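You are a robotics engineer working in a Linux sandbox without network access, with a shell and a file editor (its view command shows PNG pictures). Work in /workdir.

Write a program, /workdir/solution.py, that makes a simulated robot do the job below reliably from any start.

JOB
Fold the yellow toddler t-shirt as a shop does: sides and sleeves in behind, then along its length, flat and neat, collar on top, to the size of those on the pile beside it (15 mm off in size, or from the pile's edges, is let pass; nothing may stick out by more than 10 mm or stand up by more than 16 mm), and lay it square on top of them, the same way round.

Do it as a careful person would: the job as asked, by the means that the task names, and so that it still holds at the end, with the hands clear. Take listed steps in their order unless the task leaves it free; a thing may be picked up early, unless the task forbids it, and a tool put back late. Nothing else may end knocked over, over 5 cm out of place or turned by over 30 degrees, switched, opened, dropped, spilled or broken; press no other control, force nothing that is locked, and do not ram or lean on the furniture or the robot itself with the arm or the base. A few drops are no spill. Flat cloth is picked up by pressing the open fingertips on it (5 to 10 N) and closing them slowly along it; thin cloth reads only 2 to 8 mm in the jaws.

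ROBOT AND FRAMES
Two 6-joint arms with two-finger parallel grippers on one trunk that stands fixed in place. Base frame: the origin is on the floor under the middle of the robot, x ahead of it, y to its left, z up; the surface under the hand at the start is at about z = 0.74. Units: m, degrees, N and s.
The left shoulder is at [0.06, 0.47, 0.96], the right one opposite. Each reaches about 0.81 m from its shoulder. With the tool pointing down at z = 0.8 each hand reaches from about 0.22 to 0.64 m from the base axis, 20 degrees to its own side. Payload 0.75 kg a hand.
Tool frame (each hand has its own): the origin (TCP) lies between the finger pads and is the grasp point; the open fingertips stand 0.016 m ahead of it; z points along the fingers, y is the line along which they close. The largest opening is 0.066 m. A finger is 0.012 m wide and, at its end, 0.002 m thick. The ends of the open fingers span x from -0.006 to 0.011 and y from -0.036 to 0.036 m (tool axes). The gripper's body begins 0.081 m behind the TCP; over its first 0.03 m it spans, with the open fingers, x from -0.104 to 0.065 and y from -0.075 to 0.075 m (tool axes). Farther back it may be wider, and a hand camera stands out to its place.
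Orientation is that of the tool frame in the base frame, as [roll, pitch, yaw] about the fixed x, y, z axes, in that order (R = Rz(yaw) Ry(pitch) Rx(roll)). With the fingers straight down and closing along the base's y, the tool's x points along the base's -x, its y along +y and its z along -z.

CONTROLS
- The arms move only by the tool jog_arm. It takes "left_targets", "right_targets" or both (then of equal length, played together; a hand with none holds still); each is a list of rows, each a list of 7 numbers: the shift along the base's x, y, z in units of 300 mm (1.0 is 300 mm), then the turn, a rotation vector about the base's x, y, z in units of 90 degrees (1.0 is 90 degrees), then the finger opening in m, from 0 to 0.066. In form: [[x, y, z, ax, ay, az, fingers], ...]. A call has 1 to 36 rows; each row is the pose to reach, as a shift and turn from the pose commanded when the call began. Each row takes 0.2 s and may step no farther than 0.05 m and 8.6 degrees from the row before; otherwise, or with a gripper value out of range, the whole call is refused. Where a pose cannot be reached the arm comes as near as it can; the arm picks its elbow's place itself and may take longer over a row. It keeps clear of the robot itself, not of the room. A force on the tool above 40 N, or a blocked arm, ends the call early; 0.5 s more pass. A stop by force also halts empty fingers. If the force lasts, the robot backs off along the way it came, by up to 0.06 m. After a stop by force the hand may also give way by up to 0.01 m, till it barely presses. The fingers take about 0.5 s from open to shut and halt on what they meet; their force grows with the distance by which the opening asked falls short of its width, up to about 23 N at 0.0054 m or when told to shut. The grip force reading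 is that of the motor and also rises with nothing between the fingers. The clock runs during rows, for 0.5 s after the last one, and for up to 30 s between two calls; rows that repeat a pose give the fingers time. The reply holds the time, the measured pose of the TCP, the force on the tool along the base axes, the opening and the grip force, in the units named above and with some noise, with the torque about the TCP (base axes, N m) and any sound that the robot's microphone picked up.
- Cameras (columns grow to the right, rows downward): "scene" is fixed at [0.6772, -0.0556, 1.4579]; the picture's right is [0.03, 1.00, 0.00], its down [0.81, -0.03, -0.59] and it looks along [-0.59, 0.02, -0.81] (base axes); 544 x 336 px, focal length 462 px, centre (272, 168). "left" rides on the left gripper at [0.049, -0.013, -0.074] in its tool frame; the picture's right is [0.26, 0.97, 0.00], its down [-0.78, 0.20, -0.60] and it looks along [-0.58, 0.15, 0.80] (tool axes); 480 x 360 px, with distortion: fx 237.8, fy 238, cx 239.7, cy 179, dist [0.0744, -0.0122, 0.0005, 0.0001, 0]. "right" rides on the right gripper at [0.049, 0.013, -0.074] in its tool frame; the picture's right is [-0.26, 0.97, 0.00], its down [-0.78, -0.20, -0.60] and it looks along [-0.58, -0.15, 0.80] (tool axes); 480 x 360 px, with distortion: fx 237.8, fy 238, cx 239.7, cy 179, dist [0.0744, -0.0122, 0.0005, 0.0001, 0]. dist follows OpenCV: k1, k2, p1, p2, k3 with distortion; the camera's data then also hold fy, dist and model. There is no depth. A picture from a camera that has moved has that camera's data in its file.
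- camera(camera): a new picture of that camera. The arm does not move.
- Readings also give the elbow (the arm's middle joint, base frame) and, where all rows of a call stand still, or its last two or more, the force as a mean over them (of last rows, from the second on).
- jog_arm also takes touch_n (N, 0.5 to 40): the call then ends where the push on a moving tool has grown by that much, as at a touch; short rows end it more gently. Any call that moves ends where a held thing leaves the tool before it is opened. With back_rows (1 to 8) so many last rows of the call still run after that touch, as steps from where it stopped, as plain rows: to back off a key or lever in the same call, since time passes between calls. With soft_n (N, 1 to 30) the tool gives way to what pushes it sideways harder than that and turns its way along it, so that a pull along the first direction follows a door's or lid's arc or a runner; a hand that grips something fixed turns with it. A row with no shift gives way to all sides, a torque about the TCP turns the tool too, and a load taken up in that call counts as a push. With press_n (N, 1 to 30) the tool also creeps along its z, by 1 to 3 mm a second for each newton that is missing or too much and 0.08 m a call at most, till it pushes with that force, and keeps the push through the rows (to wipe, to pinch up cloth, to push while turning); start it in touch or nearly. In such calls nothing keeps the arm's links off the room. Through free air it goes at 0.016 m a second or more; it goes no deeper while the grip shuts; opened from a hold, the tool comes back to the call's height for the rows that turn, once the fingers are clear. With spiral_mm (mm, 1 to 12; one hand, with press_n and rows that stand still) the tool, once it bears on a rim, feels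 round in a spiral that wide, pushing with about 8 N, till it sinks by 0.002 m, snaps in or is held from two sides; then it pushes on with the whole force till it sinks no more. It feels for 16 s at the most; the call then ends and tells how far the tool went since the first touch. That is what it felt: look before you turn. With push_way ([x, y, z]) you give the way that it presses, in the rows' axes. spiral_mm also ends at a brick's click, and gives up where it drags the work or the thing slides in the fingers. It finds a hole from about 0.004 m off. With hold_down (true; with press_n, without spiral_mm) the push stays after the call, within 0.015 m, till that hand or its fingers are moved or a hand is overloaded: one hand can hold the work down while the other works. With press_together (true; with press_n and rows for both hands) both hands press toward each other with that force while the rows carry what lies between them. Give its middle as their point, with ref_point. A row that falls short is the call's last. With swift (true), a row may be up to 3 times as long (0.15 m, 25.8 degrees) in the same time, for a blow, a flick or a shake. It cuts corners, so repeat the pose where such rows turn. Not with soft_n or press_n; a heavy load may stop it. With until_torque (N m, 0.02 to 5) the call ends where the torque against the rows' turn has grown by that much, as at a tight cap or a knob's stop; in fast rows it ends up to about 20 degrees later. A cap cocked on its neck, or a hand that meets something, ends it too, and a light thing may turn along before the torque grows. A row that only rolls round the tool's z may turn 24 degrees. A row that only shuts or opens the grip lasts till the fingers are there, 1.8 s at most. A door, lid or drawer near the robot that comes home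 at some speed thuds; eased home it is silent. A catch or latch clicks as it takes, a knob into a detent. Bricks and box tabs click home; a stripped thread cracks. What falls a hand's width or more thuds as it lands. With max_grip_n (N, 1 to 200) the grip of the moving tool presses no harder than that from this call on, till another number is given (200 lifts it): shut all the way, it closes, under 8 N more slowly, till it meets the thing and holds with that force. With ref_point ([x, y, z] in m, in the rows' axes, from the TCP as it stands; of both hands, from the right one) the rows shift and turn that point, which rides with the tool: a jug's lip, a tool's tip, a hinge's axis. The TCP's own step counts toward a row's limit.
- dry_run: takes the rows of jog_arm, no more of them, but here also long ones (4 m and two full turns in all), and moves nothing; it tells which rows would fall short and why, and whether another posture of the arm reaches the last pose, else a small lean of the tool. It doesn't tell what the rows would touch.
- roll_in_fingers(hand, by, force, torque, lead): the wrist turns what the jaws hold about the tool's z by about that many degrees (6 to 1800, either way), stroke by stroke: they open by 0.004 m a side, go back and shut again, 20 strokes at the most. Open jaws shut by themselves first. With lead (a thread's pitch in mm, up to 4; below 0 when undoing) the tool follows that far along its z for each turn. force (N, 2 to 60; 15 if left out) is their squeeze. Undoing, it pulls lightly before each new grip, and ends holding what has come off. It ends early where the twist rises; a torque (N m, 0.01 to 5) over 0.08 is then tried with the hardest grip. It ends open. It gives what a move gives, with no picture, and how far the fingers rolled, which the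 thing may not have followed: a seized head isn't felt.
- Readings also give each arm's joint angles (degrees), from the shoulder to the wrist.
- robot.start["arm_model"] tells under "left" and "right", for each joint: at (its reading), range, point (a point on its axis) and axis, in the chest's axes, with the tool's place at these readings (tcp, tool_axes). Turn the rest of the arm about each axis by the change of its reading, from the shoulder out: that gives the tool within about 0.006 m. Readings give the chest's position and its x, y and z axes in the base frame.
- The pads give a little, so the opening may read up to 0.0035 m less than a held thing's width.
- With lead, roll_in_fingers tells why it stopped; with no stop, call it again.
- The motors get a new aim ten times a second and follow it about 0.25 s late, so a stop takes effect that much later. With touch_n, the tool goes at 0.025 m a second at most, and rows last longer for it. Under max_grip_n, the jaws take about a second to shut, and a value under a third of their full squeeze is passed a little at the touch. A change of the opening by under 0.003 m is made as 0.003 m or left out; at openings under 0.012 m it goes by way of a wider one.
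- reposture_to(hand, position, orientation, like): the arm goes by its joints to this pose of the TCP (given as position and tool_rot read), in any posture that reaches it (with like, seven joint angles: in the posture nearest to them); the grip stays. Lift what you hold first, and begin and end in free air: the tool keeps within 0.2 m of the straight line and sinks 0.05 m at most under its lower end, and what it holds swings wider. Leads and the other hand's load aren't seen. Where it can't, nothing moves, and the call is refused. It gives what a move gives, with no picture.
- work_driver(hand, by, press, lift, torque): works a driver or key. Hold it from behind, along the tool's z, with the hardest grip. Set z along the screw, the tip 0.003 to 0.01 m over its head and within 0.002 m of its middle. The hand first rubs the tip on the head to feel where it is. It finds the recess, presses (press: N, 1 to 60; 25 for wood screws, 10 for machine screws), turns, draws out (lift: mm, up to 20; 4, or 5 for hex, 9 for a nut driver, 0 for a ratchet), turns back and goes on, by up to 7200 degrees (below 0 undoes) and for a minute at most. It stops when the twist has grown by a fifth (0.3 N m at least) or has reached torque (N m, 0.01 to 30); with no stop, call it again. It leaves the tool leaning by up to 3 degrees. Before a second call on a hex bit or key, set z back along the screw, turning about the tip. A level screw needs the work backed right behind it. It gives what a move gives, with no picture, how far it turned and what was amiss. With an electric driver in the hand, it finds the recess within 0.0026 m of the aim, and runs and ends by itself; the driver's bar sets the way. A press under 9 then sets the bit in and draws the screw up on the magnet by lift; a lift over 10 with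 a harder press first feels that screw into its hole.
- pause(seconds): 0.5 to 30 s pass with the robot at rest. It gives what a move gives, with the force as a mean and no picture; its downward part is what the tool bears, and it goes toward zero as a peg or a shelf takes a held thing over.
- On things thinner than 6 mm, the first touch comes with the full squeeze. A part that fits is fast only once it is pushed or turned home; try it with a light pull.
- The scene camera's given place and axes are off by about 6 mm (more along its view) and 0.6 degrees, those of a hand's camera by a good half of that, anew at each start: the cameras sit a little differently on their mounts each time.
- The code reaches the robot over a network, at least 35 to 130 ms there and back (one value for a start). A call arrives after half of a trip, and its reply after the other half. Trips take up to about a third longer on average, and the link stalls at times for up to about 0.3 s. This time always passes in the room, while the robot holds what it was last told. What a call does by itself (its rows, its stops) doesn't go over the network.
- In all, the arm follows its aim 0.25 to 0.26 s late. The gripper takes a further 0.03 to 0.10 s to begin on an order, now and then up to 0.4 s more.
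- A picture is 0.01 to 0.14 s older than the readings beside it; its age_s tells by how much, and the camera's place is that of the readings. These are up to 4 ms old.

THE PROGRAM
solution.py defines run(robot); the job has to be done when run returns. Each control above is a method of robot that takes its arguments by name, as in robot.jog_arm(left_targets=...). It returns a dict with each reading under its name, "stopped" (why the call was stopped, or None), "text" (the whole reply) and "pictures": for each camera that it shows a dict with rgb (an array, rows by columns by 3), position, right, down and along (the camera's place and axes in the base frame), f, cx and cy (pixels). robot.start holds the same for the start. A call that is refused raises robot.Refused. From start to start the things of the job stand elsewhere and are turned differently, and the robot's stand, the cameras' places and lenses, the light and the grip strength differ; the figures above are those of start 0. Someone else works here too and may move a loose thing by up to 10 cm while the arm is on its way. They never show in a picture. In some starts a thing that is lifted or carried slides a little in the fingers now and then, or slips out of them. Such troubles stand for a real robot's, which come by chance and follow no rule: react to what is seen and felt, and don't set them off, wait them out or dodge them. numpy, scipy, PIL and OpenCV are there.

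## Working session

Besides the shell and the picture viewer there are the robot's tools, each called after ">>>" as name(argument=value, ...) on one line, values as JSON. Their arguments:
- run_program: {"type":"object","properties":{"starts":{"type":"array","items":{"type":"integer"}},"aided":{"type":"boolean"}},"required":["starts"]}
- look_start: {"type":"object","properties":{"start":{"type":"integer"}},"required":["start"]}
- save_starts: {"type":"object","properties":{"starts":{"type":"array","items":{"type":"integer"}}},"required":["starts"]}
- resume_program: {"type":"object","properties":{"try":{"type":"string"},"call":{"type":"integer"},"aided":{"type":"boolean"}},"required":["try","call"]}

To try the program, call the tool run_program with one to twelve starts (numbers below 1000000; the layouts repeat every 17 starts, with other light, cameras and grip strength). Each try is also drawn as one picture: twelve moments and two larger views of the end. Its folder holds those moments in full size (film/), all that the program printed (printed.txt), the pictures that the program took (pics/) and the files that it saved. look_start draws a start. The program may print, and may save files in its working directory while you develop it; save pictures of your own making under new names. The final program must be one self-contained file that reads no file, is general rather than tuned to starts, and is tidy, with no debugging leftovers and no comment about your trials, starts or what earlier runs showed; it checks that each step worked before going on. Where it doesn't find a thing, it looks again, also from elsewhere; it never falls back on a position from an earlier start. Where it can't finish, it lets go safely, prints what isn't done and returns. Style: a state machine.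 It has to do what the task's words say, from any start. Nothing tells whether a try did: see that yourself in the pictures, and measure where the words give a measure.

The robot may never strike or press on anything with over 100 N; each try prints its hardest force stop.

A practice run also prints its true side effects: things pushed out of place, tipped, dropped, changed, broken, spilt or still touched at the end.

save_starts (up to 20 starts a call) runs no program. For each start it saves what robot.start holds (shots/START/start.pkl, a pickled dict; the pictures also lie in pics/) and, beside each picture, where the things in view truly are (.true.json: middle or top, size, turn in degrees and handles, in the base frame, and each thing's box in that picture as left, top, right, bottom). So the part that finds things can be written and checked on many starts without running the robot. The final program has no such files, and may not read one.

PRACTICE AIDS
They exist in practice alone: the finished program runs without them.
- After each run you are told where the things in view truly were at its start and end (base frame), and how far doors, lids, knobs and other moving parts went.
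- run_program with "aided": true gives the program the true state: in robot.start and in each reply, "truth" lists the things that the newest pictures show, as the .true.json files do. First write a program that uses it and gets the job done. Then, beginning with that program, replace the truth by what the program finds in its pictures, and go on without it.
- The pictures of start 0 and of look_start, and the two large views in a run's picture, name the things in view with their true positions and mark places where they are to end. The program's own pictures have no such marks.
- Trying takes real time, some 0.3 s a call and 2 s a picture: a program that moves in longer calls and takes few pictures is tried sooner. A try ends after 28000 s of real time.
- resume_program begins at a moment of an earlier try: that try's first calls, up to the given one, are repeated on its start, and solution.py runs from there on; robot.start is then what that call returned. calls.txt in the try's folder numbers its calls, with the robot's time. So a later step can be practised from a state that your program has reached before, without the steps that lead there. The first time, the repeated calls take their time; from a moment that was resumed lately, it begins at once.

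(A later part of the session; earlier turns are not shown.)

```bash
cd /workdir/dev/final; sed -n 1,420p c_job.py
```

```text
# ---------------------------------------------------------------- pinching cloth

# By its number of layers: the height and radius of the cloth's edge, how high the fingers wait over it,
# how low they go and how hard they press (N).
Cloth = namedtuple("Cloth", "height radius hover depth force")
FLAT = Cloth(0.003, 0.0, 0.04, 0.002, 8)
STRIP = Cloth(0.006, 0.005, 0.045, 0.002, 7)
PACK = Cloth(0.013, 0.010, 0.06, 0.004, 6)
LEAST_HELD = 0.0008    # opening of jaws that hold cloth


class Nip(namedtuple("Nip", "at out width rot")):
    """A pinch of an edge: one finger stays on the cloth at a point, the other closes in from outside."""

    @classmethod
    def plan(cls, arm, at, out, width, rot, scoop=4.0):
        rot = tilt(rot, -out, scoop)
        return cls(at, out, width, arm.within_reach(at + 0.025 * out, rot, rot[:, 1]))

    def pose(self, share, z, push=0.0):
        """The hand, open by a share of the width, with its lower fingertip at the height z."""
        across, half = self.rot[:, 1] * np.sign(self.rot[:, 1] @ self.out), self.width * share / 2
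        tip = self.at + across * half
        tip[2] = self.at[2] + z + abs(across[2]) * half + 0.006 * abs(self.rot[2, 0])
        return Pose(tip, self.rot, 2 * half, push)


def jaws(nips, share, z, push=0.0):
    return {arm: nip.pose(share, z, push) for arm, nip in nips.items()}


class Hands(Rig):
    """What the hands can do with cloth."""

    def aim(self, nips, cloth, outline=None, search=0.0, choose=lambda edges: edges):
        """Hover over the nips and move each with the outline as its hand's camera sees it there.
        Returns them, and whether every hand recognised the outline."""
        planned, nips, recognised = nips, dict(nips), True
        for rise in (0.03, 0.0):
            self.hover(jaws(nips, 1, cloth.hover + rise), jaws(nips, 1, cloth.hover))
            moved, recognised = 0.0, True
            for arm, nip in nips.items() if outline is not None else ():
                edges = choose(near(yellow_edges([self.see(arm)], cloth), nip.at, 0.1))
                slack = [0.02, 0.02, 0.12 if search > 0.03 else 0.03]
                fit, good = fit_outline(edges, lambda: outline - planned[arm].at[:2], [*nip.at[:2], 0], slack, search)
                LOG(f"    NEAR {arm.name} {mm(fit[:2] - planned[arm].at[:2])} {math.degrees(fit[2]):.1f} {len(good)}/{len(edges)}")  # DEV
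                if len(good) < 18:
                    recognised = False
                    continue
                moved = max(moved, np.linalg.norm(fit[:2] - nip.at[:2]))
                nips[arm] = nip._replace(at=np.r_[fit[:2], TABLE])
            if moved < 0.045:
                break
        return nips, recognised

    def pinch(self, nips, cloth):
        """Press the fingertips down and close them along the cloth. Returns the nips that hold."""
        self.go(jaws(nips, 1, 0.8 * cloth.hover), jaws(nips, 1, 0.014), jaws(nips, 1, cloth.depth),
                jaws(nips, 1, cloth.depth, 2), step=0.015, turn=7, hold=1)
        for arm in nips:
            give = arm.forward(arm.q)[2][2] ** 2 @ arm.GIVE
            arm.bias[2] += np.clip((arm.force[2] - cloth.force) * give, -0.007, 0.006)
        shares = [1, *np.linspace(1, 0, 9), 0, 0]
        closed = self.play({arm: [nip.pose(share, cloth.depth, 2) for share in shares] for arm, nip in nips.items()})
        for arm in nips:
            arm.bias[2] = 0
        LOG(f"    PINCH {[(arm.name, arm.opening, mm(arm.error()[:3])) for arm in nips]}")  # DEV
        return {arm: nip for arm, nip in nips.items()
                if closed and LEAST_HELD < arm.opening < 0.015 and np.linalg.norm(arm.error()[:2]) < 0.018}

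    def take_hold(self, nips, cloth):
        """Pinch at every nip, each time a little deeper in where a hand got nothing. Returns the nips, or None."""
        held = {}
        for _ in range(3):
            held.update(self.pinch(nips, cloth))
            nips = {arm: nip._replace(at=nip.at - 0.004 * nip.out) for arm, nip in nips.items() if arm not in held}
            if not nips:
                return held
            self.go({arm: arm.shifted(0.006 * UP, grip=nip.width, push=0) for arm, nip in nips.items()}, rows=3)
            self.hover(jaws(nips, 1, cloth.hover))
        if held:
            self.let_go(held, 0 * UP, 0.024)
        return None

    def swing(self, arm, tip, rot, rows):
        """Carry the pinched edge over in an arc. False if it was lost."""
        start, path = arm.goal._replace(push=0), []
        radius = np.linalg.norm((tip - start.tip)[:2]) / 2
        for share in np.linspace(0, 1, rows + 1)[1:]:
            at = start.tip + (tip - start.tip) * (1 - math.cos(math.pi * share)) / 2 + 0.8 * radius * math.sin(math.pi * share) * UP
            path.append(Pose(at, arm.within_reach(at, blend(start, Pose(tip, rot), share).rot), 0.0))
        return self.play({arm: path}, learn=0.7) and arm.opening > LEAST_HELD

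    def let_go(self, arms, sweep, opening, lead=0.0):
        """Open, brush the cloth off the fingers by a sweep, of which a share goes with the opening, and rise."""
        self.go({arm: arm.shifted(lead * sweep, grip=opening, push=0) for arm in arms}, rows=2)
        rest = (1 - lead) * sweep
        self.go({arm: arm.shifted(rest) for arm in arms}, {arm: arm.shifted(rest + 0.06 * UP) for arm in arms}, step=0.03, rows=3)

    def pair(self, frame, u, half, z, grip=0.0, push=0.0):
        """Both hands side by side on a frame's axis, closing along it."""
        left = frame.facing(1)
        return {arm: Pose(left.at(u, arm.side * half, z), tilt(attitude(frame.yaw + 90 * arm.side), -arm.side * left.V, 16), grip, push)
                for arm in self.arms}

    def look_down(self, x, y, z, yaw, lean):
        """Pictures from both hands, held as each other's mirror image."""
        return self.look({arm: Pose(np.array([x, arm.side * y, z]), attitude(-arm.side * yaw, lean)) for arm in self.arms})

    def look_over(self, arm, frame, spots, z):
        """Pictures from over a frame, the camera looking across it."""
        rot = tilt(attitude(frame.yaw - 90 * frame.side), frame.V, 12)
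        return [self.look({arm: Pose(np.r_[frame.at(u, v)[:2], z + 0.19], rot)})[0] for u, v in spots]


# ---------------------------------------------------------------- the job

# Places (x, y, z, yaw, lean) from which both hands look for the shirt.
FIRST_TOUR = [(0.42, 0.13, 1.10, 0, 0), (0.34, 0.14, 0.95, 25, -10), (0.42, 0.17, 1.02, 75, 5), (0.50, 0.17, 0.95, 35, 15)]
SHORT_TOUR = [(0.55, 0.15, 0.95, 20, 10), (0.36, 0.14, 1.0, 0, -5)]
WIDE_TOUR = [(0.40, 0.30, 1.10, -30, 0), (0.45, 0.15, 1.12, 0, 10), (0.34, 0.20, 1.10, 0, -10)]
STAGE = Frame([0.282, 0.0], 0)    # the hem's middle, when both arms reach all of the shirt

SHIRT_THICKNESS = 0.02    # folded
ROUNDING = 0.008          # a folded shirt is this much larger than its top shows
HEM_GATHER, SLEEVE_GATHER, STRIP_GATHER, PACK_GATHER = 0.023, 0.025, 0.020, 0.030    # cloth taken into the jaws
HEM_SLACK = 0.008         # an edge is laid this much short of its mirror image in the fold line
SLEEVE_SLACK = (0.010, 0.015)    # the same for the first sleeve and the second
FOLD_SLACK = 0.0185       # the same for the hem in the fold along the length
SHEAR = 0.011             # by which the layers slide on each other as the pack is turned over
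PACK_GRIP = -0.010        # where along the pack it is taken, from its middle
LANDING = (0.003, 0.008)  # the pack is aimed this much ahead of and beyond the pile's middle
LANDING_LEAN = 45
PAT_DEPTH, PAT_INSET = 0.004, 0.020
EDGE_LIMIT, STICK_OUT_LIMIT, STAND_UP_LIMIT = 0.015, 0.010, 0.016

STEPS = ["the sides are not folded in", "the shirt is not folded along its length", "the shirt is not on the pile"]


class GiveUp(Exception):
    pass


class Job:
    """The state machine. Each state is a method that does one step, checks it and returns the next state."""

    def __init__(self, robot):
        self.hands = Hands(robot)
        self.arms = self.hands.arms
        self.tries = Counter()
        self.undone = list(STEPS)
        self.sightings = []                           # of the flat shirt, for the calibration
        self.folds = {arm: () for arm in self.arms}   # distances of each side's fold line from the middle
        self.stray = None                             # a corner (u, v) that is neither flat nor folded in
        self.shirt = self.pack = self.pile = None     # frames at the shirt's hem and the others' middles
        self.smooth = True
        self.carrier = self.arms[1]                   # the arm on the pile's side
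        self.size = self.pack_size = np.array(FOLDED_SIZE)
        self.pile_top = TABLE + 2 * SHIRT_THICKNESS
        self.nip = None                               # the carrier's hold on the pack
        self.pats = []

    def run(self):
        state = self.survey
        try:
            while state:
                LOG(f"== {state.__name__}")  # DEV
                state = state()
        except GiveUp as reason:
            print("Giving up:", reason)
        except Exception as error:
            print("Giving up after an error:", repr(error))
            import traceback; LOG(traceback.format_exc())  # DEV
            for arm in self.arms:
                arm.resync(arm.goal.grip)
        self.retire()
        print("Not done: " + "; ".join(self.undone) + "." if self.undone else "The shirt lies folded on the pile.")

    def attempt(self, step, most):
        """Count a try at a step, and give up when there have been too many."""
        self.tries[step] += 1
        if self.tries[step] > most:
            raise GiveUp(f"could not {step}")
        return self.tries[step]

    def retire(self):
        """Put down whatever is held and lift the hands clear."""
        holding = [arm for arm in self.arms if arm.goal.grip < 0.003 and arm.opening > LEAST_HELD]
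        if holding:
            self.hands.go({arm: arm.shifted(min(self.pile_top + 0.02 - arm.goal.tip[2], 0) * UP) for arm in holding}, step=0.02)
            self.hands.let_go(holding, 0.01 * UP, OPEN / 2)
        self.hands.go({arm: arm.shifted(max(1.0 - arm.goal.tip[2], 0) * UP, grip=OPEN, push=0) for arm in self.arms})

    # ------------------------------------------------------------ finding things

    def outline(self, changes={}):
        folds = {**self.folds, **changes}
        return joined(*(half_outline(*folds[arm]) for arm in self.arms))

    def find_shirt(self, views, tour):
        """Find the shirt as it is folded so far. While it is flat, the arms are calibrated on it."""
        flat = not any(self.folds.values())
        yaws = np.arange(-180, 180, 4) if flat else self.shirt.yaw + np.arange(-40, 41, 4)
        for places in (tour, WIDE_TOUR):
            views = views + [view for place in places for view in self.hands.look_down(*place)]
            pose, cover = rough_pose(views, self.outline(), yaws)
            if cover > 0.5:
                break
            views.append(self.hands.see())
        else:
            raise GiveUp("the yellow shirt is not to be seen")
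        if flat:
            before = [(arm.offsets, arm.mount) for arm in self.arms]
            pose, share = calibrate(self.sightings + [(views, pose)], self.arms)
            self.smooth = share > 0.82
            if self.smooth or not self.sightings:
                self.sightings.append((views, pose))
            else:
                for arm, calibration in zip(self.arms, before):
                    arm.offsets, arm.mount = calibration
            for arm in self.arms:
                arm.goal = Pose(*arm.where(), arm.goal.grip)
        else:
            pose, self.smooth = fit_outline(yellow_edges(views, STRIP), self.outline, pose, [0.03, 0.03, 0.1], 0.024)[0], True
        self.shirt = Frame.fitted(pose)
        dev_fit(self, f"cover {cover:.2f} smooth {self.smooth} {share if flat else 0:.2f}")  # DEV
        return views

    def find_pile(self, arms):
        """Look out to the side of these arms for the pile."""
        for x, y, z, yaw in ((0.40, 0.33, 1.05, 90), (0.42, 0.20, 1.08, 70), (0.36, 0.40, 1.05, 45)):
            for arm in arms:
                parked = Pose(np.array([0.40, -0.25 * arm.side, 0.92]), attitude(0))
                self.hands.go({arm: Pose(np.array([x, arm.side * y, z]), attitude(arm.side * yaw, -5)), self.hands.other(arm): parked})
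                views = [self.hands.see(arm)]
                middle, area = largest_patch(views, "blue", self.pile_top - 0.01)
                if area > 0.5 * self.size.prod():
                    fit, good = fit_pile(blue_edges(views, self.pile_top), middle)
                    if len(good) > 80:
                        self.carrier, self.pile = arm, Frame.fitted(fit, -arm.side, self.pile_top)
                        dev_pile(self, "far", fit, good)  # DEV
                        return
        raise GiveUp("the pile is not to be seen")

    def refit_pile(self, views, slack):
        """Place the pile from close by. Returns the size that it shows, or None if it isn't where it was."""
        fit, good = fit_outline(blue_edges(views, self.pile_top), pile_outline, [*self.pile.pose, *(self.size - ROUNDING)],
                                [0.05, 0.05, 0.1, slack, slack], 0.024)
        if len(good) < 150:
            return None
        self.pile = Frame.fitted(fit, self.pile.side, self.pile_top)
        dev_pile(self, "near", fit, good)  # DEV
        return fit[3:]

    def pack_edges(self, edges, frame):
        """Leave out the middle of the pack's fold, where its print shows."""
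        u, v = frame.local(edges).T
        return edges[(u > -0.05) | (abs(v) > 0.06)]

    def find_pack(self, views, guess):
        """Place the folded shirt near a guess. False if it isn't there."""
        edges = self.pack_edges(near(yellow_edges(views, PACK), guess.o, 0.2), guess)
        fit, good = fit_outline(edges, pack_outline, [*guess.pose, *self.pack_size], [0.03, 0.03, 0.2, 0.012, 0.012], 0.032)
        self.pack = Frame.fitted(fit, self.pile.side)
        dev_pack(self, guess, fit, good, edges)  # DEV
        if len(good) < max(80, 0.5 * len(edges)):
            return False
        self.pack_size = fit[3:]
        return True

    def survey(self):
        pictures = self.hands.robot.start["pictures"]
        views = self.find_shirt([self.hands.scene] + [View(pictures[arm.name], arm) for arm in self.arms], FIRST_TOUR)
        if largest_patch(views, "blue", self.pile_top)[0][1] > 0:
            self.carrier = self.arms[0]
        return self.measure_pile

    def measure_pile(self):
        """The pile's height, in whole shirts, and the size to fold to."""
        self.attempt("measure the pile", 3)
        self.find_pile([self.carrier, self.hands.other(self.carrier)])
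        views = self.hands.look_over(self.carrier, self.pile, [(0.025, -0.05), (0.025, 0.03), (0.025, 0.11)], self.pile_top)
        u, v, heights = relief(views, Frame(self.pile.o, self.pile.yaw, z=TABLE + SHIRT_THICKNESS))
        heights = heights[(abs(u) < 0.06) & (abs(v) < 0.06) & np.isfinite(heights)]
        if len(heights) < 1000:
            return self.measure_pile
        self.pile_top = TABLE + SHIRT_THICKNESS * (1 + round((np.median(heights) + 0.002) / SHIRT_THICKNESS))
        LOG(f"    HEIGHT {mm(np.median(heights) + SHIRT_THICKNESS)} {len(heights)}")  # DEV
        size = self.refit_pile(views, 0.01)
        if size is None:
            return self.measure_pile
        self.size = size + ROUNDING
        self.hands.go({arm: Pose(np.array([0.45, 0.2 * arm.side, 0.95]), attitude(0)) for arm in self.arms})
        return self.stage

    def locate(self):
        self.attempt("keep track of the shirt", 12)
        self.find_shirt([], SHORT_TOUR)
        return self.stage

    # ------------------------------------------------------------ folding

    def stage(self):
        """Draw the shirt smooth to where both arms reach it all, pulling at the end that leads."""
        shirt, drags = self.shirt, self.tries["draw the shirt into reach"]
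        ahead = shirt.o[0] - STAGE.o[0]
        off = max(abs(ahead) / 0.008, abs(shirt.at(0.3, 0)[1]) / 0.016, abs(shirt.yaw) / 4.5)
        if off < 1 + drags // 2 and (self.smooth or drags > 3):
            return self.fold_length if all(self.folds.values()) else self.fold_hem
        self.attempt("draw the shirt into reach", 8)
        if ahead > 0.015 or ahead > -0.012 and (abs(shirt.o[1]) > 0.04 or not self.smooth):
            u, half, splay, goal = 0.04, 0.115, 0, STAGE.moved(-0.032, 0)
        else:
            u, half, splay, goal = 0.30, 0.135, 45, STAGE.moved(0, 0.3 * math.sin(math.radians(0.1 * shirt.yaw)), -0.1 * shirt.yaw)

        def fingers(frame, z, push=0.0):
            if any(self.folds.values()):
                return self.hands.pair(frame, u, 0.064, z + 0.004, push=push)
            tips = {arm: frame.at(u, arm.side * half, z) for arm in self.arms}
            return {arm: Pose(tip, arm.within_reach(tip, attitude(frame.yaw - arm.side * splay)), 0.0, push) for arm, tip in tips.items()}

        self.hands.hover(fingers(shirt, 0.03))
        self.hands.go(fingers(shirt, 0.004), fingers(shirt, 0.004, 2), fingers(goal, 0.004, 2), fingers(goal, 0.004, 2),
                      fingers(goal, 0.004), fingers(goal, 0.012), fingers(goal, 0.04), step=0.012, turn=7)
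        return self.locate

    def open_side(self):
        """The arm whose side is to be folded next, and the shirt's frame with v toward that side."""
        arm = next(arm for arm in self.arms if not self.folds[arm])
        return arm, self.shirt.facing(arm.side)

    def take_side(self, arm, side, part, at, width, outline, search):
        """Pinch a part of one side while the other hand keeps away. Returns the nip, or None."""
        first = self.attempt(f"fold the {arm.name} {part} in", 4) == 1
        other = self.hands.other(arm)
        aside = Pose(np.array([0.33, 0.24 * other.side, 1.0]), attitude(0, -5))
        if np.linalg.norm(other.goal.tip - aside.tip) > 0.02:
            self.hands.go({other: aside})
        nips = {arm: Nip.plan(arm, at, side.V, width, attitude(side.yaw))}
        nips, recognised = self.hands.aim(nips, FLAT, None if self.stray else outline, search)
        self.stray = None
        held = (recognised or not first) and self.hands.take_hold(nips, FLAT)
        return held[arm] if held else None

    def fold_hem(self):
        """Lay the hem's corner over, past its place and back, so that the fold lies close."""
        arm, side = self.open_side()
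        u, corner = self.stray or (0.0, HEM_CORNER)
        v = corner - HEM_GATHER
        nip = self.take_side(arm, side, "hem", side.at(u + 0.017, v), HEM_GATHER + 0.016, side.place(self.outline()), 0.024)
        if not nip:
            return self.locate
        end = nip.at + 0.003 * side.U - (2 * v - self.size[1] - HEM_SLACK) * side.V
        carried = self.hands.swing(arm, end - 0.02 * side.V + 0.018 * UP, attitude(side.yaw), 12)
        if carried:
            self.hands.go({arm: Pose(end + 0.010 * UP, attitude(side.yaw), 0.0)}, rows=2)
        self.hands.let_go([arm], -0.035 * side.V, 0.018)
        return self.fold_sleeve if carried and not self.tries[f"fold the {arm.name} sleeve in"] else self.check_side

    def fold_sleeve(self):
        """Lay the sleeve over. The fold of the hem has drawn it a little toward the hem."""
        arm, side = self.open_side()
        second, drawn = any(self.folds.values()), 0.025
        u, cuff = self.stray or (0.267, CUFF)
        v, outline = cuff - SLEEVE_GATHER, side.moved(-drawn, 0).place(self.outline())
        if not self.take_side(arm, side, "sleeve", side.at(u, v), SLEEVE_GATHER + 0.013, outline, 0.04):
            return self.check_side
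        end = side.at(min(u + drawn, 0.3), self.size[1] + SLEEVE_SLACK[second] - v, 0.028 if second else 0.02)
        self.hands.swing(arm, end, attitude(side.yaw), 18)
        self.hands.let_go([arm], -0.025 * side.V + 0.004 * UP, 0.02)
        return self.check_side

    def check_side(self):
        """Find the fold line, and go back to whatever still lies outside it."""
        arm, _ = self.open_side()
        views = self.hands.look({arm: Pose(np.array([0.54, 0.03 * arm.side, 0.98]), attitude(0))})
        views += self.hands.look({arm: Pose(np.array([0.35, 0.15 * arm.side, 1.0]), attitude(0, -8))})
        edges, half = yellow_edges(views + [self.hands.see(self.hands.other(arm))], FLAT._replace(height=0.004, radius=0.003)), self.size[1] / 2
        fit, good = fit_outline(edges, lambda *fold: self.outline({arm: fold}), [*self.shirt.pose, half, half],
                                [0.03, 0.03, 0.1, 0.015, 0.015], 0.024)
        if len(good) > 100:
            self.shirt = Frame.fitted(fit)
        u, v = self.shirt.facing(arm.side).local(edges).T
        out = np.flatnonzero((v > half + 0.025) & (v < CUFF + 0.03) & (u > -0.03) & (u < LENGTH))
        dev_fit(self, f"side {arm.name} folds {mm(fit[3:])} {len(good)}/{len(edges)} out {len(out)} {mm(np.sort(v)[-5:])}")  # DEV
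        if len(out) < 10:
            self.folds[arm] = tuple(fit[3:])
            if len(good) <= 100:
                return self.locate
            return self.fold_length if all(self.folds.values()) else self.fold_hem
        hem = out[u[out] < 0.06]
        if len(hem) >= 10:
            corner = hem[np.argsort(v[hem])[-3]]
            self.stray = (max(u[corner] - 0.01, 0), v[corner]) if v[corner] < HEM_CORNER - 0.015 else None
            return self.fold_hem
        corner = out[np.argsort(v[out])[-3]]
        self.stray = (u[corner], v[corner]) if v[corner] < CUFF - 0.05 else None
        return self.fold_sleeve

    def fold_length(self):
        """Take the hem with both hands, draw the shirt back by it and lay it over the collar."""
        self.undone = STEPS[1:]
        first, hands = self.attempt("fold the shirt along its length", 4) == 1, self.hands
        edges = yellow_edges(hands.look(hands.pair(self.shirt, 0.17, 0.11, 0.21, OPEN)), STRIP)
        end = self.shirt.local(edges[edges[:, 2:] @ self.shirt.U[:2] < -0.8])[:, 0]
        guess = [*self.shirt.pose, *self.folds[self.arms[0]], *self.folds[self.arms[1]], np.median(end) if len(end) > 20 else 0.0]
        fit, good = fit_outline(edges, strip_outline, guess, [0.03, 0.03, 0.1, 0.015, 0.015, 0.015, 0.015, 0.005], 0.024)
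        if len(good) < 150:
            return self.locate
        strip, outline, grip = Frame.fitted(fit), strip_outline(*fit[3:]), fit[7] + STRIP_GATHER
        self.shirt = strip
        dev_fit(self, f"strip folds {mm(fit[3:])} {len(good)}/{len(edges)} end {mm(guess[-1])}")  # DEV
        poses = hands.pair(strip, 0, 0, 0)
        nips = {arm: Nip.plan(arm, strip.at(grip, arm.side * (edge - 0.022)), -strip.U, STRIP_GATHER + 0.014, poses[arm].rot, 6)
                for arm, edge in zip(self.arms, fit[[3, 5]])}
        nips, recognised = hands.aim(nips, STRIP, strip.place(outline), 0.016)
        nips = (recognised or not first) and hands.take_hold(nips, STRIP)
        if not nips:
            return self.locate
```

```bash
cd /workdir/dev/final; sed -n 420,630p c_job.py; cat d_dev.py e_variants.py
```

```text
        left, right = (nips[arm].at for arm in self.arms)
        hem, half, back = Frame((left + right) / 2, strip.yaw), (left - right) @ strip.V / 2, 0.045
        way = [(0, 0.03), (-back / 2, 0.08), (-back, 0.125), (0.01 - back, 0.16), (0.08 - back, 0.172), (0.16 - back, 0.155)]
        carried = hands.go(*[hands.pair(hem, u, half, z) for u, z in way], step=0.028, learn=0.5)
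        if not carried or min(arm.opening for arm in self.arms) < LEAST_HELD:
            hands.go(hands.pair(hem, 0, half, min(self.arms[0].goal.tip[2] - TABLE, 0.1)), hands.pair(hem, -0.01, half, 0.025), step=0.028)
            hands.let_go(self.arms, -0.01 * hem.U, 0.024)
            return self.locate

        neck = strip.moved(NECK - 0.045 - back, 0)
        edges = near(yellow_edges([hands.see(arm) for arm in self.arms], STRIP), neck.o, 0.14)
        collar, good = fit_outline(edges, lambda: outline - [NECK, 0], neck.pose, [0.03, 0.02, 0.05], 0.04)
        self.shirt = Frame.fitted(collar).moved(-NECK, 0)
        dev_fit(self, f"collar {mm(collar[:2] - neck.o[:2])} {len(good)}/{len(edges)}")  # DEV
        self.shirt = self.shirt.moved(0, (fit[4] - fit[6]) / 2).facing(self.pile.side)
        reach = min(2 * (LENGTH - self.size[0]) - FOLD_SLACK, NECK)
        end = self.shirt.moved(reach - grip, -0.9 * SHEAR, -math.degrees(SHEAR / 0.19))
        hands.go(hands.pair(end, -0.055, half, 0.125), hands.pair(end, -0.02, half, 0.08), hands.pair(end, 0, half, 0.04),
                 step=0.022, hold=1, learn=0.8)
        hands.let_go(self.arms, 0.025 * end.U + 0.004 * UP, 0.024)
        return self.check_pack

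    def check_pack(self):
        views = [view for u in (0.29, 0.335) for view in self.hands.look(self.hands.pair(self.shirt, u, 0.10, 0.17, OPEN))]
        if not self.find_pack(views, self.shirt.moved(LENGTH - self.size[0] / 2, 0)):
            return self.seek_pack
        self.undone = STEPS[2:]
        return self.seek_pile

    # ------------------------------------------------------------ onto the pile

    def seek_pile(self):
        self.attempt("keep track of the pile", 4)
        self.find_pile([self.carrier])
        return self.slide

    def seek_pack(self):
        """Look all over for the folded shirt. If it has fallen open, it is folded again."""
        self.attempt("find the folded shirt", 3)
        views = [view for place in WIDE_TOUR for view in self.hands.look_down(*place)]
        middle, area = largest_patch(views, "yellow", TABLE + PACK.height)
        if area and abs(self.pile.local(middle)).max() < 0.12:
            raise GiveUp("the shirt has not come down on the pile as it should")
        if area > 1.5 * self.size.prod():
            return self.locate
        if area < 0.5 * self.size.prod() or not self.find_pack(views, Frame(middle, self.pack.yaw, self.pile.side)):
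            return self.seek_pack
        self.undone = STEPS[2:]
        return self.seek_pile

    def beside_pile(self):
        """Where the pack has to lie to be turned over onto the pile; closer to it where the arm is stretched."""
        goal = self.pile.moved(LANDING[0], self.size[1] + 0.010 + SHEAR / 4)
        if np.linalg.norm((goal.at(PACK_GRIP, self.size[1] / 2) - self.carrier.shoulder)[:2]) > 0.61:
            goal = goal.moved(0, -0.006)
        return Frame([max(goal.o[0], 0.275), goal.o[1]], goal.yaw, goal.side)

    def slide(self):
        """Press two fingertips on the pack and slide it next to the pile, turned as that is."""
        first = self.attempt("slide the shirt to the pile", 8) == 1
        hands, arm, pack, goal = self.hands, self.carrier, self.pack, self.beside_pile()

        def fingers(share, z):
            return {arm: Pose(pack.o + (goal.o - pack.o) * share + z * UP, attitude(pack.yaw + (goal.yaw - pack.yaw) * share))}

        hands.hover({arm: Pose(pack.at(0, -0.1 * first, 0.15), attitude(pack.yaw))}, fingers(0, 0.09), fingers(0, 0.055))
        hands.go(fingers(0, 0.01), step=0.02, hold=1)
        hands.go(*[fingers(share, 0.01) for share in (0.25, 0.5, 0.75, 1)], step=0.018, turn=7, hold=1)
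        hands.steer(arm)
        hands.go(fingers(1, 0.01), fingers(1, 0.07), step=0.02)
        return self.check_slide

    def check_slide(self):
        goal = self.beside_pile()
        views = self.hands.look_over(self.carrier, goal, [(0.025, v) for v in (0.02, -0.06, -0.16, -0.24)], self.pile_top)
        if not self.find_pack(views[:2], goal):
            return self.seek_pack
        if self.refit_pile(views[2:], 0.004) is None:
            return self.seek_pile
        goal = self.beside_pile()
        u, v = goal.local(self.pack.o)
        off = max(abs(u) / 0.006, abs(v - 0.003) / 0.011, abs(self.pack.yaw - goal.yaw) / 3)
        dev_slid(self, u, v, self.pack.yaw - goal.yaw)  # DEV
        return self.take_pack if off < 1 + 0.5 * (self.tries["slide the shirt to the pile"] - 1) else self.slide

    def carry(self, v, z, lean=0.0):
        """The carrier with the pack's edge at v and z from the middle of the pile's top, its fingers leaning back."""
        pile, (nip, scoop, along) = self.pile, self.nip
        u0, v0 = pile.local(nip.at)
        share = np.clip((v - 0.06) / (v0 - 0.06), 0, 1)
        rot = tilt(about(UP, (pile.yaw - self.pack.yaw) * (1 - share)) @ nip.rot, pile.V, lean + scoop)
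        return {self.carrier: Pose(pile.at(along + (u0 - along) * share, v, z), rot, 0.0)}

    def take_pack(self):
        """Pinch the pack's edge that is away from the pile, lift it and see that every layer has come along."""
        deeper = 0.005 * (self.attempt("lift the folded shirt", 4) - 1)
        hands, arm, pack, gather = self.hands, self.carrier, self.pack, PACK_GATHER + deeper
        for u, scoop in ((PACK_GRIP, 8), (PACK_GRIP, 4), (PACK_GRIP - 0.012, 4), (PACK_GRIP - 0.024, 0)):
            nip = Nip.plan(arm, pack.at(u, self.pack_size[1] / 2 - gather), pack.V, gather + 0.018, attitude(pack.yaw), scoop)
            if hands.can_reach(arm, [nip.pose(1, PACK.hover), nip.pose(1, 0, 2), nip.pose(0, 0, 2)]):
                break
        seen = hands.aim({arm: nip}, PACK, pack.place(pack_outline(*self.pack_size)), choose=lambda edges: self.pack_edges(edges, pack))[0]
        nips = hands.take_hold({arm: nip._replace(at=pack.at(u, pack.local(seen[arm].at)[1]))}, PACK)
        if not nips:
            return self.check_slide
        self.nip = nips[arm], scoop, u + LANDING[0]
        v, table = self.pile.local(nips[arm].at)[1], TABLE - self.pile_top
        lifted = hands.go(self.carry(v - 0.005, table + 0.035, -scoop), self.carry(v - 0.03, table + 0.07),
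                          self.carry(v - 0.08, table + 0.11), step=0.018, turn=7, learn=0.5)
        view, edge = hands.see(), pack.local(nips[arm].at)[1] + gather
        strip = level_grid(np.linspace(-0.05, 0.05, 21), edge - np.linspace(0.014, 0.03, 5), 0.003) @ pack.axes.T + pack.o
        left = view.sample(view.yellow, strip).mean()
        LOG(f"    LIFTED {arm.opening} left {left:.2f} table {view.sample(view.table, strip).mean():.2f} u {mm(u)} scoop {scoop}")  # DEV
        if lifted and arm.opening > LEAST_HELD and left < 0.6:
            return self.turn_over
        hands.go(self.carry(v - 0.03, table + 0.07), self.carry(v, table + 0.03, -scoop), step=0.018, turn=7)
        hands.let_go([arm], 0.03 * pack.V, 0.024)
        return self.check_slide

    def turn_over(self):
        """Carry the edge across the pile, so that the pack rolls over onto it, and lay it on the pile's far edge."""
        hands, arm = self.hands, self.carrier
        end = -self.pack.local(self.nip[0].at)[1] - LANDING[1]
        for lean in LANDING_LEAN * np.array([1, 0.7, 0.4, 0]):
            way = [(0.10, 0.10, 0), (0.035, 0.125, 0), (-0.02, 0.11, lean / 3), (end + 0.022, 0.07, 0.7 * lean), (end + 0.008, 0.03, lean)]
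            if hands.can_reach(arm, [self.carry(*place)[arm] for place in way + [(end - 0.05, 0.03, lean)]]):
                break
        hands.go(*[self.carry(*place) for place in way[:2]], step=0.018, turn=7, learn=0.6)
        if arm.opening > LEAST_HELD:
            hands.go(*[self.carry(*place) for place in way[2:]], step=0.018, turn=7, hold=1, learn=0.6)
        if arm.opening > LEAST_HELD:
            edges = blue_edges([hands.see(arm)], self.pile_top)
            u, v = self.pile.local(edges).T
            off = (v + self.size[1] / 2 - 0.0075)[(edges[:, 2:] @ self.pile.V[:2] < -0.8) & (abs(u) < 0.07)]
            off = off[abs(off) < 0.03]
            moved = np.clip(np.median(off), -0.02, 0.008) if len(off) > 12 else 0.0
            dev_result(self, f"held lean {lean} end {mm(end)} edge {len(off)} moved {mm(moved)} o {arm.opening}")  # DEV
            hands.go(self.carry(end + moved, 0.02, lean), rows=2, hold=1)
            self.pile = self.pile.moved(0, moved)
        hands.let_go([arm], -0.05 * self.pile.V + 0.008 * UP, 0.02, lead=0.08)
        return self.inspect

    def inspect(self):
        """Measure the shirt on the pile, and choose where to pat it."""
        pile, half = self.pile, self.size / 2
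        spots = [(0.025, -0.09), (-0.01, -0.04), (0.05, -0.01), (-0.01, 0.03), (0.04, 0.06)]
        views = self.hands.look_over(self.carrier, pile, spots, self.pile_top)
        clarity, neck_u, neck_v, turn = find_collar(views, pile, 0.013)
        if clarity < 0.012 or math.hypot(neck_u - half[0], neck_v) > 0.08:
            dev_result(self, f"nocollar {clarity:.3f}")  # DEV
            return self.seek_pack
        edges = near(np.concatenate([view.edges(view.yellow_border(True), self.pile_top + 0.012, 0.009) for view in views]), pile.o, 0.18)
        (u, v), (out_u, out_v) = pile.local(edges).T, (edges[:, 2:] @ pile.axes[:2, :2]).T

        def edge(where, values, fallback):
            return np.median(values[where]) if where.sum() > 3 else fallback

        sides = np.array([[edge((sign * out_v > 0.7) & (sign * v > 0.05) & (abs(u - middle) < 0.03), sign * v, half[1])
                           for middle in (-0.05, 0.05)] for sign in (1, -1)])
        fold = np.array([edge((out_u < -0.7) & (u < -0.05) & (abs(v - middle) < 0.015), -u, half[0]) for middle in (0.07, -0.07)])
        collar = neck_u + LENGTH - NECK
        u, v, heights = relief(views, pile)
        inside = (u > 0.012 - fold.min()) & (u < neck_u - 0.015) & (v < sides[0].min() - 0.01) & (-v < sides[1].min() - 0.01)
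        level = np.median(heights[inside & np.isfinite(heights)]) if (inside & np.isfinite(heights)).any() else SHIRT_THICKNESS
        bumps = np.where(inside, ndi.median_filter(np.nan_to_num(heights), 7) - level, 0)

        beyond = np.r_[sides.ravel() - half[1], fold - half[0], collar - half[0]]
        size = np.array([collar + fold.mean(), sides.sum(0).mean()])
        faults = {"the shirt's size is off": abs(size - self.size).max() > EDGE_LIMIT,
                  "the shirt is not square on the pile": beyond.min() < -EDGE_LIMIT or beyond.max() > STICK_OUT_LIMIT,
                  "the shirt is not flat": bumps.max() > STAND_UP_LIMIT}
        self.undone = [fault for fault, found in faults.items() if found]
        dev_result(self, f"seen neck {mm([neck_u, neck_v])} {turn} {clarity:.3f} sides {mm(sides)} fold {mm(fold)} level {mm(level)} bump {mm(bumps.max())} {self.undone}")  # DEV

        self.tries["pat"] += 1
        if self.tries["pat"] == 1:
            middle, ends = np.clip((sides[0] - sides[1]).mean() / 2, -0.01, 0.01), np.clip(fold, 0.075, 0.11)
            self.pats = [(PAT_INSET - np.interp(v, [-0.07, 0.07], ends[::-1]), middle + v) for v in (0.066, 0.024, -0.024, -0.066)]
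            self.pats += [(0.069, middle + v) for v in (-0.062, 0.0, 0.062)]
            return self.pat
        self.pats = []
        while bumps.max() > 0.008 and len(self.pats) < 3 and self.tries["pat"] <= 4:
            k = np.unravel_index(bumps.argmax(), bumps.shape)
            self.pats.append((u[k], v[k]))
            bumps[np.hypot(u - u[k], v - v[k]) < 0.035] = 0
        return self.pat if self.pats else None

    def pat(self):
        """Press the chosen spots down lightly, keeping off the pile's rounded edges, which would shoot it aside."""
        pile, half = self.pile, self.size / 2

        def fingers(u, v, z):
            u, v = np.clip(u, 0.021 - half[0], half[0] - 0.03), np.clip(v, 0.024 - half[1], half[1] - 0.024)
            tip = pile.at(u - math.copysign(OPEN / 2, u), v, z)
            return {self.carrier: Pose(tip, tilt(attitude(pile.yaw - 90 * pile.side), -pile.U, 10 * (tip[0] < 0.28)))}

        LOG(f"    PATS {mm(self.pats)}")  # DEV
        self.hands.hover(fingers(*self.pats[0], 0.06))
        self.hands.go(*[fingers(u, v, z) for u, v in self.pats for z in (0.05, PAT_DEPTH, PAT_DEPTH, 0.05)], step=0.047)
        return self.inspect


def run(robot):
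    Job(robot).run()


# ================================================================ development only
import os, re, sys, pickle
DEV = dict(n=0, rec=[], seen={})
def LOG(x):
    with open("log.txt", "a") as f: f.write(x + "\n")
def mm(x): return np.round(1000 * np.asarray(x, float)).astype(int).tolist()
def dev_tag():
    f, names = sys._getframe(2), []
    while f:
        if isinstance(f.f_locals.get("self"), (Job, Rig)) and f.f_code.co_name not in ("run", "play", "go", "see", "look", "look_down", "look_over", "take_hold", "take_side") and "<" not in f.f_code.co_name: names.append(f.f_code.co_name)
        f = f.f_back
    return ".".join(names[::-1])
def dev_jog(rig, paths, L):
    DEV["n"] += 1; tag = dev_tag()
    LOG(f"[{DEV['n']} {tag}] t={L['clock']} " + " | ".join(l[:200] for l in L["text"].split("\n") if "row" in l or "sound" in l or "heard" in l))
    for a in paths:
        e = a.error(); h = a.name
        LOG(f"    {h[0]} tip={np.round(a.where()[0],4).tolist()} err={np.round(-1000*e[:3],1).tolist()} rerr={np.round(-np.degrees(e[3:]),1).tolist()} F={L[h+'_ft_force']} o={a.opening} g={L[h+'_finger_force']} q={np.degrees(a.q).round().astype(int).tolist()}")
def dev_dry(r): DEV["n"] += 1; LOG("    DRY " + r["text"][:200])
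def dev_pic(arm, name, r):
    DEV["n"] += 1; t = r.get("truth") or []; t = t["things"] if isinstance(t, dict) else t
    for x in t: DEV["seen"][x["name"].split()[1] if "folded" in x["name"] else x["name"].split()[0]] = x
    DEV["rec"].append(dict(pic=r["pictures"][name], n=DEV["n"], cam=name, tag=dev_tag(), q=arm.q if arm else None, opening=arm.opening if arm else None, truth=dict(DEV["seen"])))
def dev_loc(T, F):
    loc = lambda q: mm((np.array(q) - F.o) @ F.axes)
    return f"top {mm(T['top_z'] - F.o[2])} c {loc(T['centre'])} box {[loc(q) for q in T['corners']]} neck {loc(T['neck'])} own {[loc(q) for q in T['own_corners']]}"
def dev_fit(job, text):
    T = DEV["seen"].get("yellow"); F = job.shirt
    LOG(f"    FIT {text} at {F.o[:2].round(3)} {F.yaw:.1f} " + (dev_loc(T, F) if T else ""))
def dev_true_pile():
    B = DEV["seen"].get("blue"); return B and Frame(B["centre"], B["yaw"] + 90, 1, 0.78)
def dev_pile(job, tag, fit, good):
    T = dev_true_pile()
    LOG(f"    PILE {tag} size {mm(fit[3:])} {len(good)} " + (f"err {mm(T.local(job.pile.o))} {job.pile.yaw - T.yaw:.1f} true {T.o[:2]} {T.yaw}" if T else ""))
def dev_pack(job, guess, fit, good, edges):
    T = DEV["seen"].get("yellow")
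    LOG(f"    PACK {mm(guess.local(job.pack.o))} {job.pack.yaw - guess.yaw:.1f} size {mm(fit[3:])} {len(good)}/{len(edges)} " + (dev_loc(T, job.pack) if T else ""))
def dev_slid(job, u, v, turn):
    T, P = DEV["seen"].get("yellow"), dev_true_pile()
    LOG(f"    SLID {mm([u, v])} {turn:.1f} " + (dev_loc(T, Frame(P.at(0, 0.19), P.yaw)) if T and P else ""))
def dev_result(job, text):
    T, P = DEV["seen"].get("yellow"), dev_true_pile()
    LOG(f"    RESULT {text}" + (f"\n    TRUE {dev_loc(T, P)} pile {P.o[:2]} {P.yaw} mine {mm(P.local(job.pile.o))}" if T and P else ""))
def run(robot):
    m = re.search(r"start(\d+)", os.getcwd()); n = int(m.group(1)) if m else 0
    variant = VARIANTS[(n // 17) % len(VARIANTS)]; globals().update(variant); LOG(str(variant))
    job = Job(robot)
    try: job.run()
    finally:
        LOG(f"UNDONE {job.undone}")
        pickle.dump(dict(rec=DEV["rec"], arms={a.name: dict(a.__dict__, goal=None) for a in job.arms}, nudge=job.hands.scene.nudge, pile=job.pile and job.pile.pose), open("rec.pkl", "wb"))
VARIANTS = [{}]
```

```bash
cd /workdir/dev; ls; cat show.py | head -60; cat ortho.py | head -60; cat top.py; cat hmap.py; ls /workdir/runs | tail -15
```

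```text
cam.pkl
crop.py
e1.py
e10.py
e11.py
e12.py
e2.py
e3.py
e4.py
e5.py
e6.py
e7.py
e8.py
e9.py
exp1.py
exp2.py
exp3.py
exp4.py
exp5.py
exp6.py
film.py
final
fitcam.py
fitoff.py
fitservo.py
fitservo2.py
hmap.py
lib0.py
lib1.py
lib2.py
mock.py
mock2.py
mont.py
ortho.py
see1.py
see2.py
see3.py
show.py
t1.py
t10.py
t11.py
t12.py
t13.py
t14.py
t15.py
t16.py
t17.py
t2.py
t3.py
t4.py
t5.py
t6.py
t7.py
t8.py
t9.py
tex_blue.png
tex_yellow.png
top.py
util.py
zoom.py
"""show.py BATCH STARTS|all cols height  tag:cam[:k] ...   pictures taken after the call with that tag"""
import sys, glob, cv2, pickle, numpy as np
sys.path.insert(0,'/workdir/dev'); from mont import mont
def pics(d):
    out=[]; tag='start'; cnt={}; k=0
    for x in pickle.load(open(d+'/rec.pkl','rb')):
        if 'pic' in x: out.append((tag,k,x['cam'],x))
        elif x['n']!=cnt.get('n'):
            tag=x['tag']; k=cnt[tag]=cnt.get(tag,-1)+1; cnt['n']=x['n']
    return out
def dirs(b,st):
    ds=sorted(glob.glob(f'/workdir/runs/{b}_start*'), key=lambda d:(int(d.split('start')[1])//17)%12)
    return ds if st=='all' else [f'/workdir/runs/{b}_start{s}' for s in st.split(',')]
if __name__=='__main__':
    b,st,cols,h=sys.argv[1:5]; ims=[]
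    for d in dirs(b,st):
        P=pics(d)
        if len(sys.argv)==5: print(d,[(t,k,c[0]) for t,k,c,_ in P]); continue
        for spec in sys.argv[5:]:
            t,c,*k=spec.split(':'); m=[p for p in P if p[0]==t and p[2][0]==c]
            try: p=m[int(k[0]) if k else 0]; i=p[3]['pic']['rgb'][...,::-1]
            except IndexError: i=np.zeros((360,480,3),np.uint8)
            i=cv2.resize(i[::-1,::-1] if c!='s' else i,(480,360)).copy(); cv2.putText(i,d.split('start')[1]+' '+spec,(4,16),0,0.55,(0,0,255),1); ims.append(i)
    if ims: mont(ims,int(cols),int(h))
"""ortho.py BATCH STARTS cols x0 x1 y0 y1 z ppm spec[+spec] ..."""
import sys, glob, cv2, pickle, numpy as np, os
sys.path.insert(0,'/workdir/dev'); from mont import mont; from show import pics, dirs
M={}; exec(open('/workdir/dev/lib2.py').read()+open('/workdir/dev/see3.py').read(),M); M['LOG']=lambda x:None
def arms(d):
    st=pickle.load(open(sorted(glob.glob(d+'/state_*.pkl'),key=os.path.getmtime)[-1],'rb'))[0]; A={}
    for h,v in st.items(): a=object.__new__(M['Arm']); a.__dict__.update(v); A[h]=a
    return A
def view(A,x):
    a=A.get(x['cam'])
    if a: a.q=x['q']
    return M['View'](x['pic'],a)
def pick(P,spec):
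    t,c,*k=spec.split(':'); m=[p for p in P if p[0]==t and p[2][0]==c]
    return m[int(k[0]) if k else 0][3]
def ortho(V,x0,x1,y0,y1,z,ppm,o=None,R=None):
    xs=np.arange(x1,x0,-1/ppm); ys=np.arange(y1,y0,-1/ppm)
    G=np.stack(np.broadcast_arrays(xs[:,None],ys[None],z),-1).astype(float)
    if o is not None: G=G@R.T+o
    out=np.zeros(G.shape,np.float32); best=np.zeros(G.shape[:2])
    for v in V:
        ok=v.sample(cv2.erode((~v.dark).astype(np.uint8),np.ones((3,3))),G)>0.9
        d=G-v.c; w=ok*(d@v.R[:,2]>0)*(-d[...,2])/np.linalg.norm(d,axis=-1)**2.5
        im=v.sample(v.rgb,G); m=w>best; out[m]=im[m]; best[m]=w[m]
    im=np.ascontiguousarray(np.clip(out*215,0,255).astype(np.uint8)[...,::-1])
    for x in np.arange(np.ceil(x0*20)/20,x1,0.05):
        for y in np.arange(np.ceil(y0*20)/20,y1,0.05): cv2.circle(im,(int((y1-y)*ppm),int((x1-x)*ppm)),1,(255,0,0),-1)
    return im
if __name__=='__main__':
    b,st,cols=sys.argv[1:4]; box=list(map(float,sys.argv[4:10])); ims=[]
    for d in dirs(b,st):
        P=pics(d); A=arms(d)
        for spec in sys.argv[10:]:
            try: im=ortho([view(A,pick(P,s)) for s in spec.split('+')],*box)
            except IndexError: im=ortho([],*box)
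            cv2.putText(im,d.split('start')[1],(4,16),0,0.55,(0,0,255),1); ims.append(im)
    mont(ims,int(cols),ims[0].shape[0])
"""top.py BATCH STARTS cols tag... : top views in the frame of the blue shirt (truth) with its box"""
import sys; a=sys.argv; sys.argv=['x']
from ortho import *
import re
b,st,cols=a[1:4]; ims=[]; ppm=1050
for d in dirs(b,st):
    P=pics(d); A=arms(d)
    for tag in a[4:]:
        xs=[p[3] for p in P if p[0]==tag and p[2]=='right']; B=None
        for x in xs:
            t=x['truth']; t=t['things'] if isinstance(t,dict) else t
            B=next((q for q in t if 'blue' in q['name']),B)
        if B is None:
            m=re.findall(r'blue \[([-\d.]+), ([-\d.]+), [\d.]+\] ([-\d.]+)',open(d+'/log.txt').read())[-1]; B=dict(centre=[float(m[0]),float(m[1])],yaw=float(m[2]))
        o=np.r_[B['centre'][:2],0.78]; R=M['rz'](B['yaw']+90)
        im=ortho([view(A,x) for x in xs][-3:],-.14,.14,-.14,.14,0.014,ppm,o,R)
        cv2.rectangle(im,(int(.05*ppm),int(.0405*ppm)),(int(.23*ppm),int(.2395*ppm)),(255,0,0),1)
        cv2.putText(im,d.split('start')[1]+' '+tag,(4,16),0,0.55,(0,0,255),1); ims.append(im)
mont(ims,int(cols),ims[0].shape[0])
"""hmap.py BATCH STARTS cols tag... : heights over the pile"""
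import sys, time; a=sys.argv; sys.argv=['x']
from ortho import *
import re, scipy.ndimage as ndi
b,st,cols=a[1:4]; ims=[]
for d in dirs(b,st):
    P=pics(d); A=arms(d); L=open(d+'/log.txt').read()
    for tag in a[4:]:
        xs=[p[3] for p in P if p[0]==tag and p[2]=='right'][-4:]
        if not xs: continue
        m=re.findall('RESULT '+tag+r' .*blue \[([-\d.]+), ([-\d.]+), [\d.]+\] ([-\d.]+)',L)[-1]; F=M['Frame']([float(m[0]),float(m[1])],float(m[2])+90); F.o[2]=0.78
        t0=time.time(); u,v,H=M['relief']([view(A,x) for x in xs],F); inside=(abs(u)<0.088)&(abs(v)<0.08)
        im=cv2.applyColorMap((np.clip(np.nan_to_num(H)/0.05,0,1)*255).astype(np.uint8),cv2.COLORMAP_JET); im[np.isnan(H)]=0
        im=cv2.resize(im[::-1,::-1],(290,290)); top=re.findall('RESULT '+tag+r' top (\S+)',L)
        Hm=ndi.median_filter(np.nan_to_num(H),7)
        cv2.putText(im,d.split('start')[1]+f' {tag} top {top[-1] if top else ""} med {1000*np.nanmedian(H[inside]):.0f} max {1000*Hm[inside].max():.0f}',(4,16),0,0.45,(255,255,255),1); ims.append(im)
mont(ims,int(cols),ims[0].shape[0]); print(time.time()-t0)
015_start1186
015_start1191
015_start1219
016_start1226
016_start1245
016_start1263
016_start1285
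016_start1308
016_start1315
016_start1338
016_start1346
016_start1374
016_start1385
016_start1405
016_start1426
```

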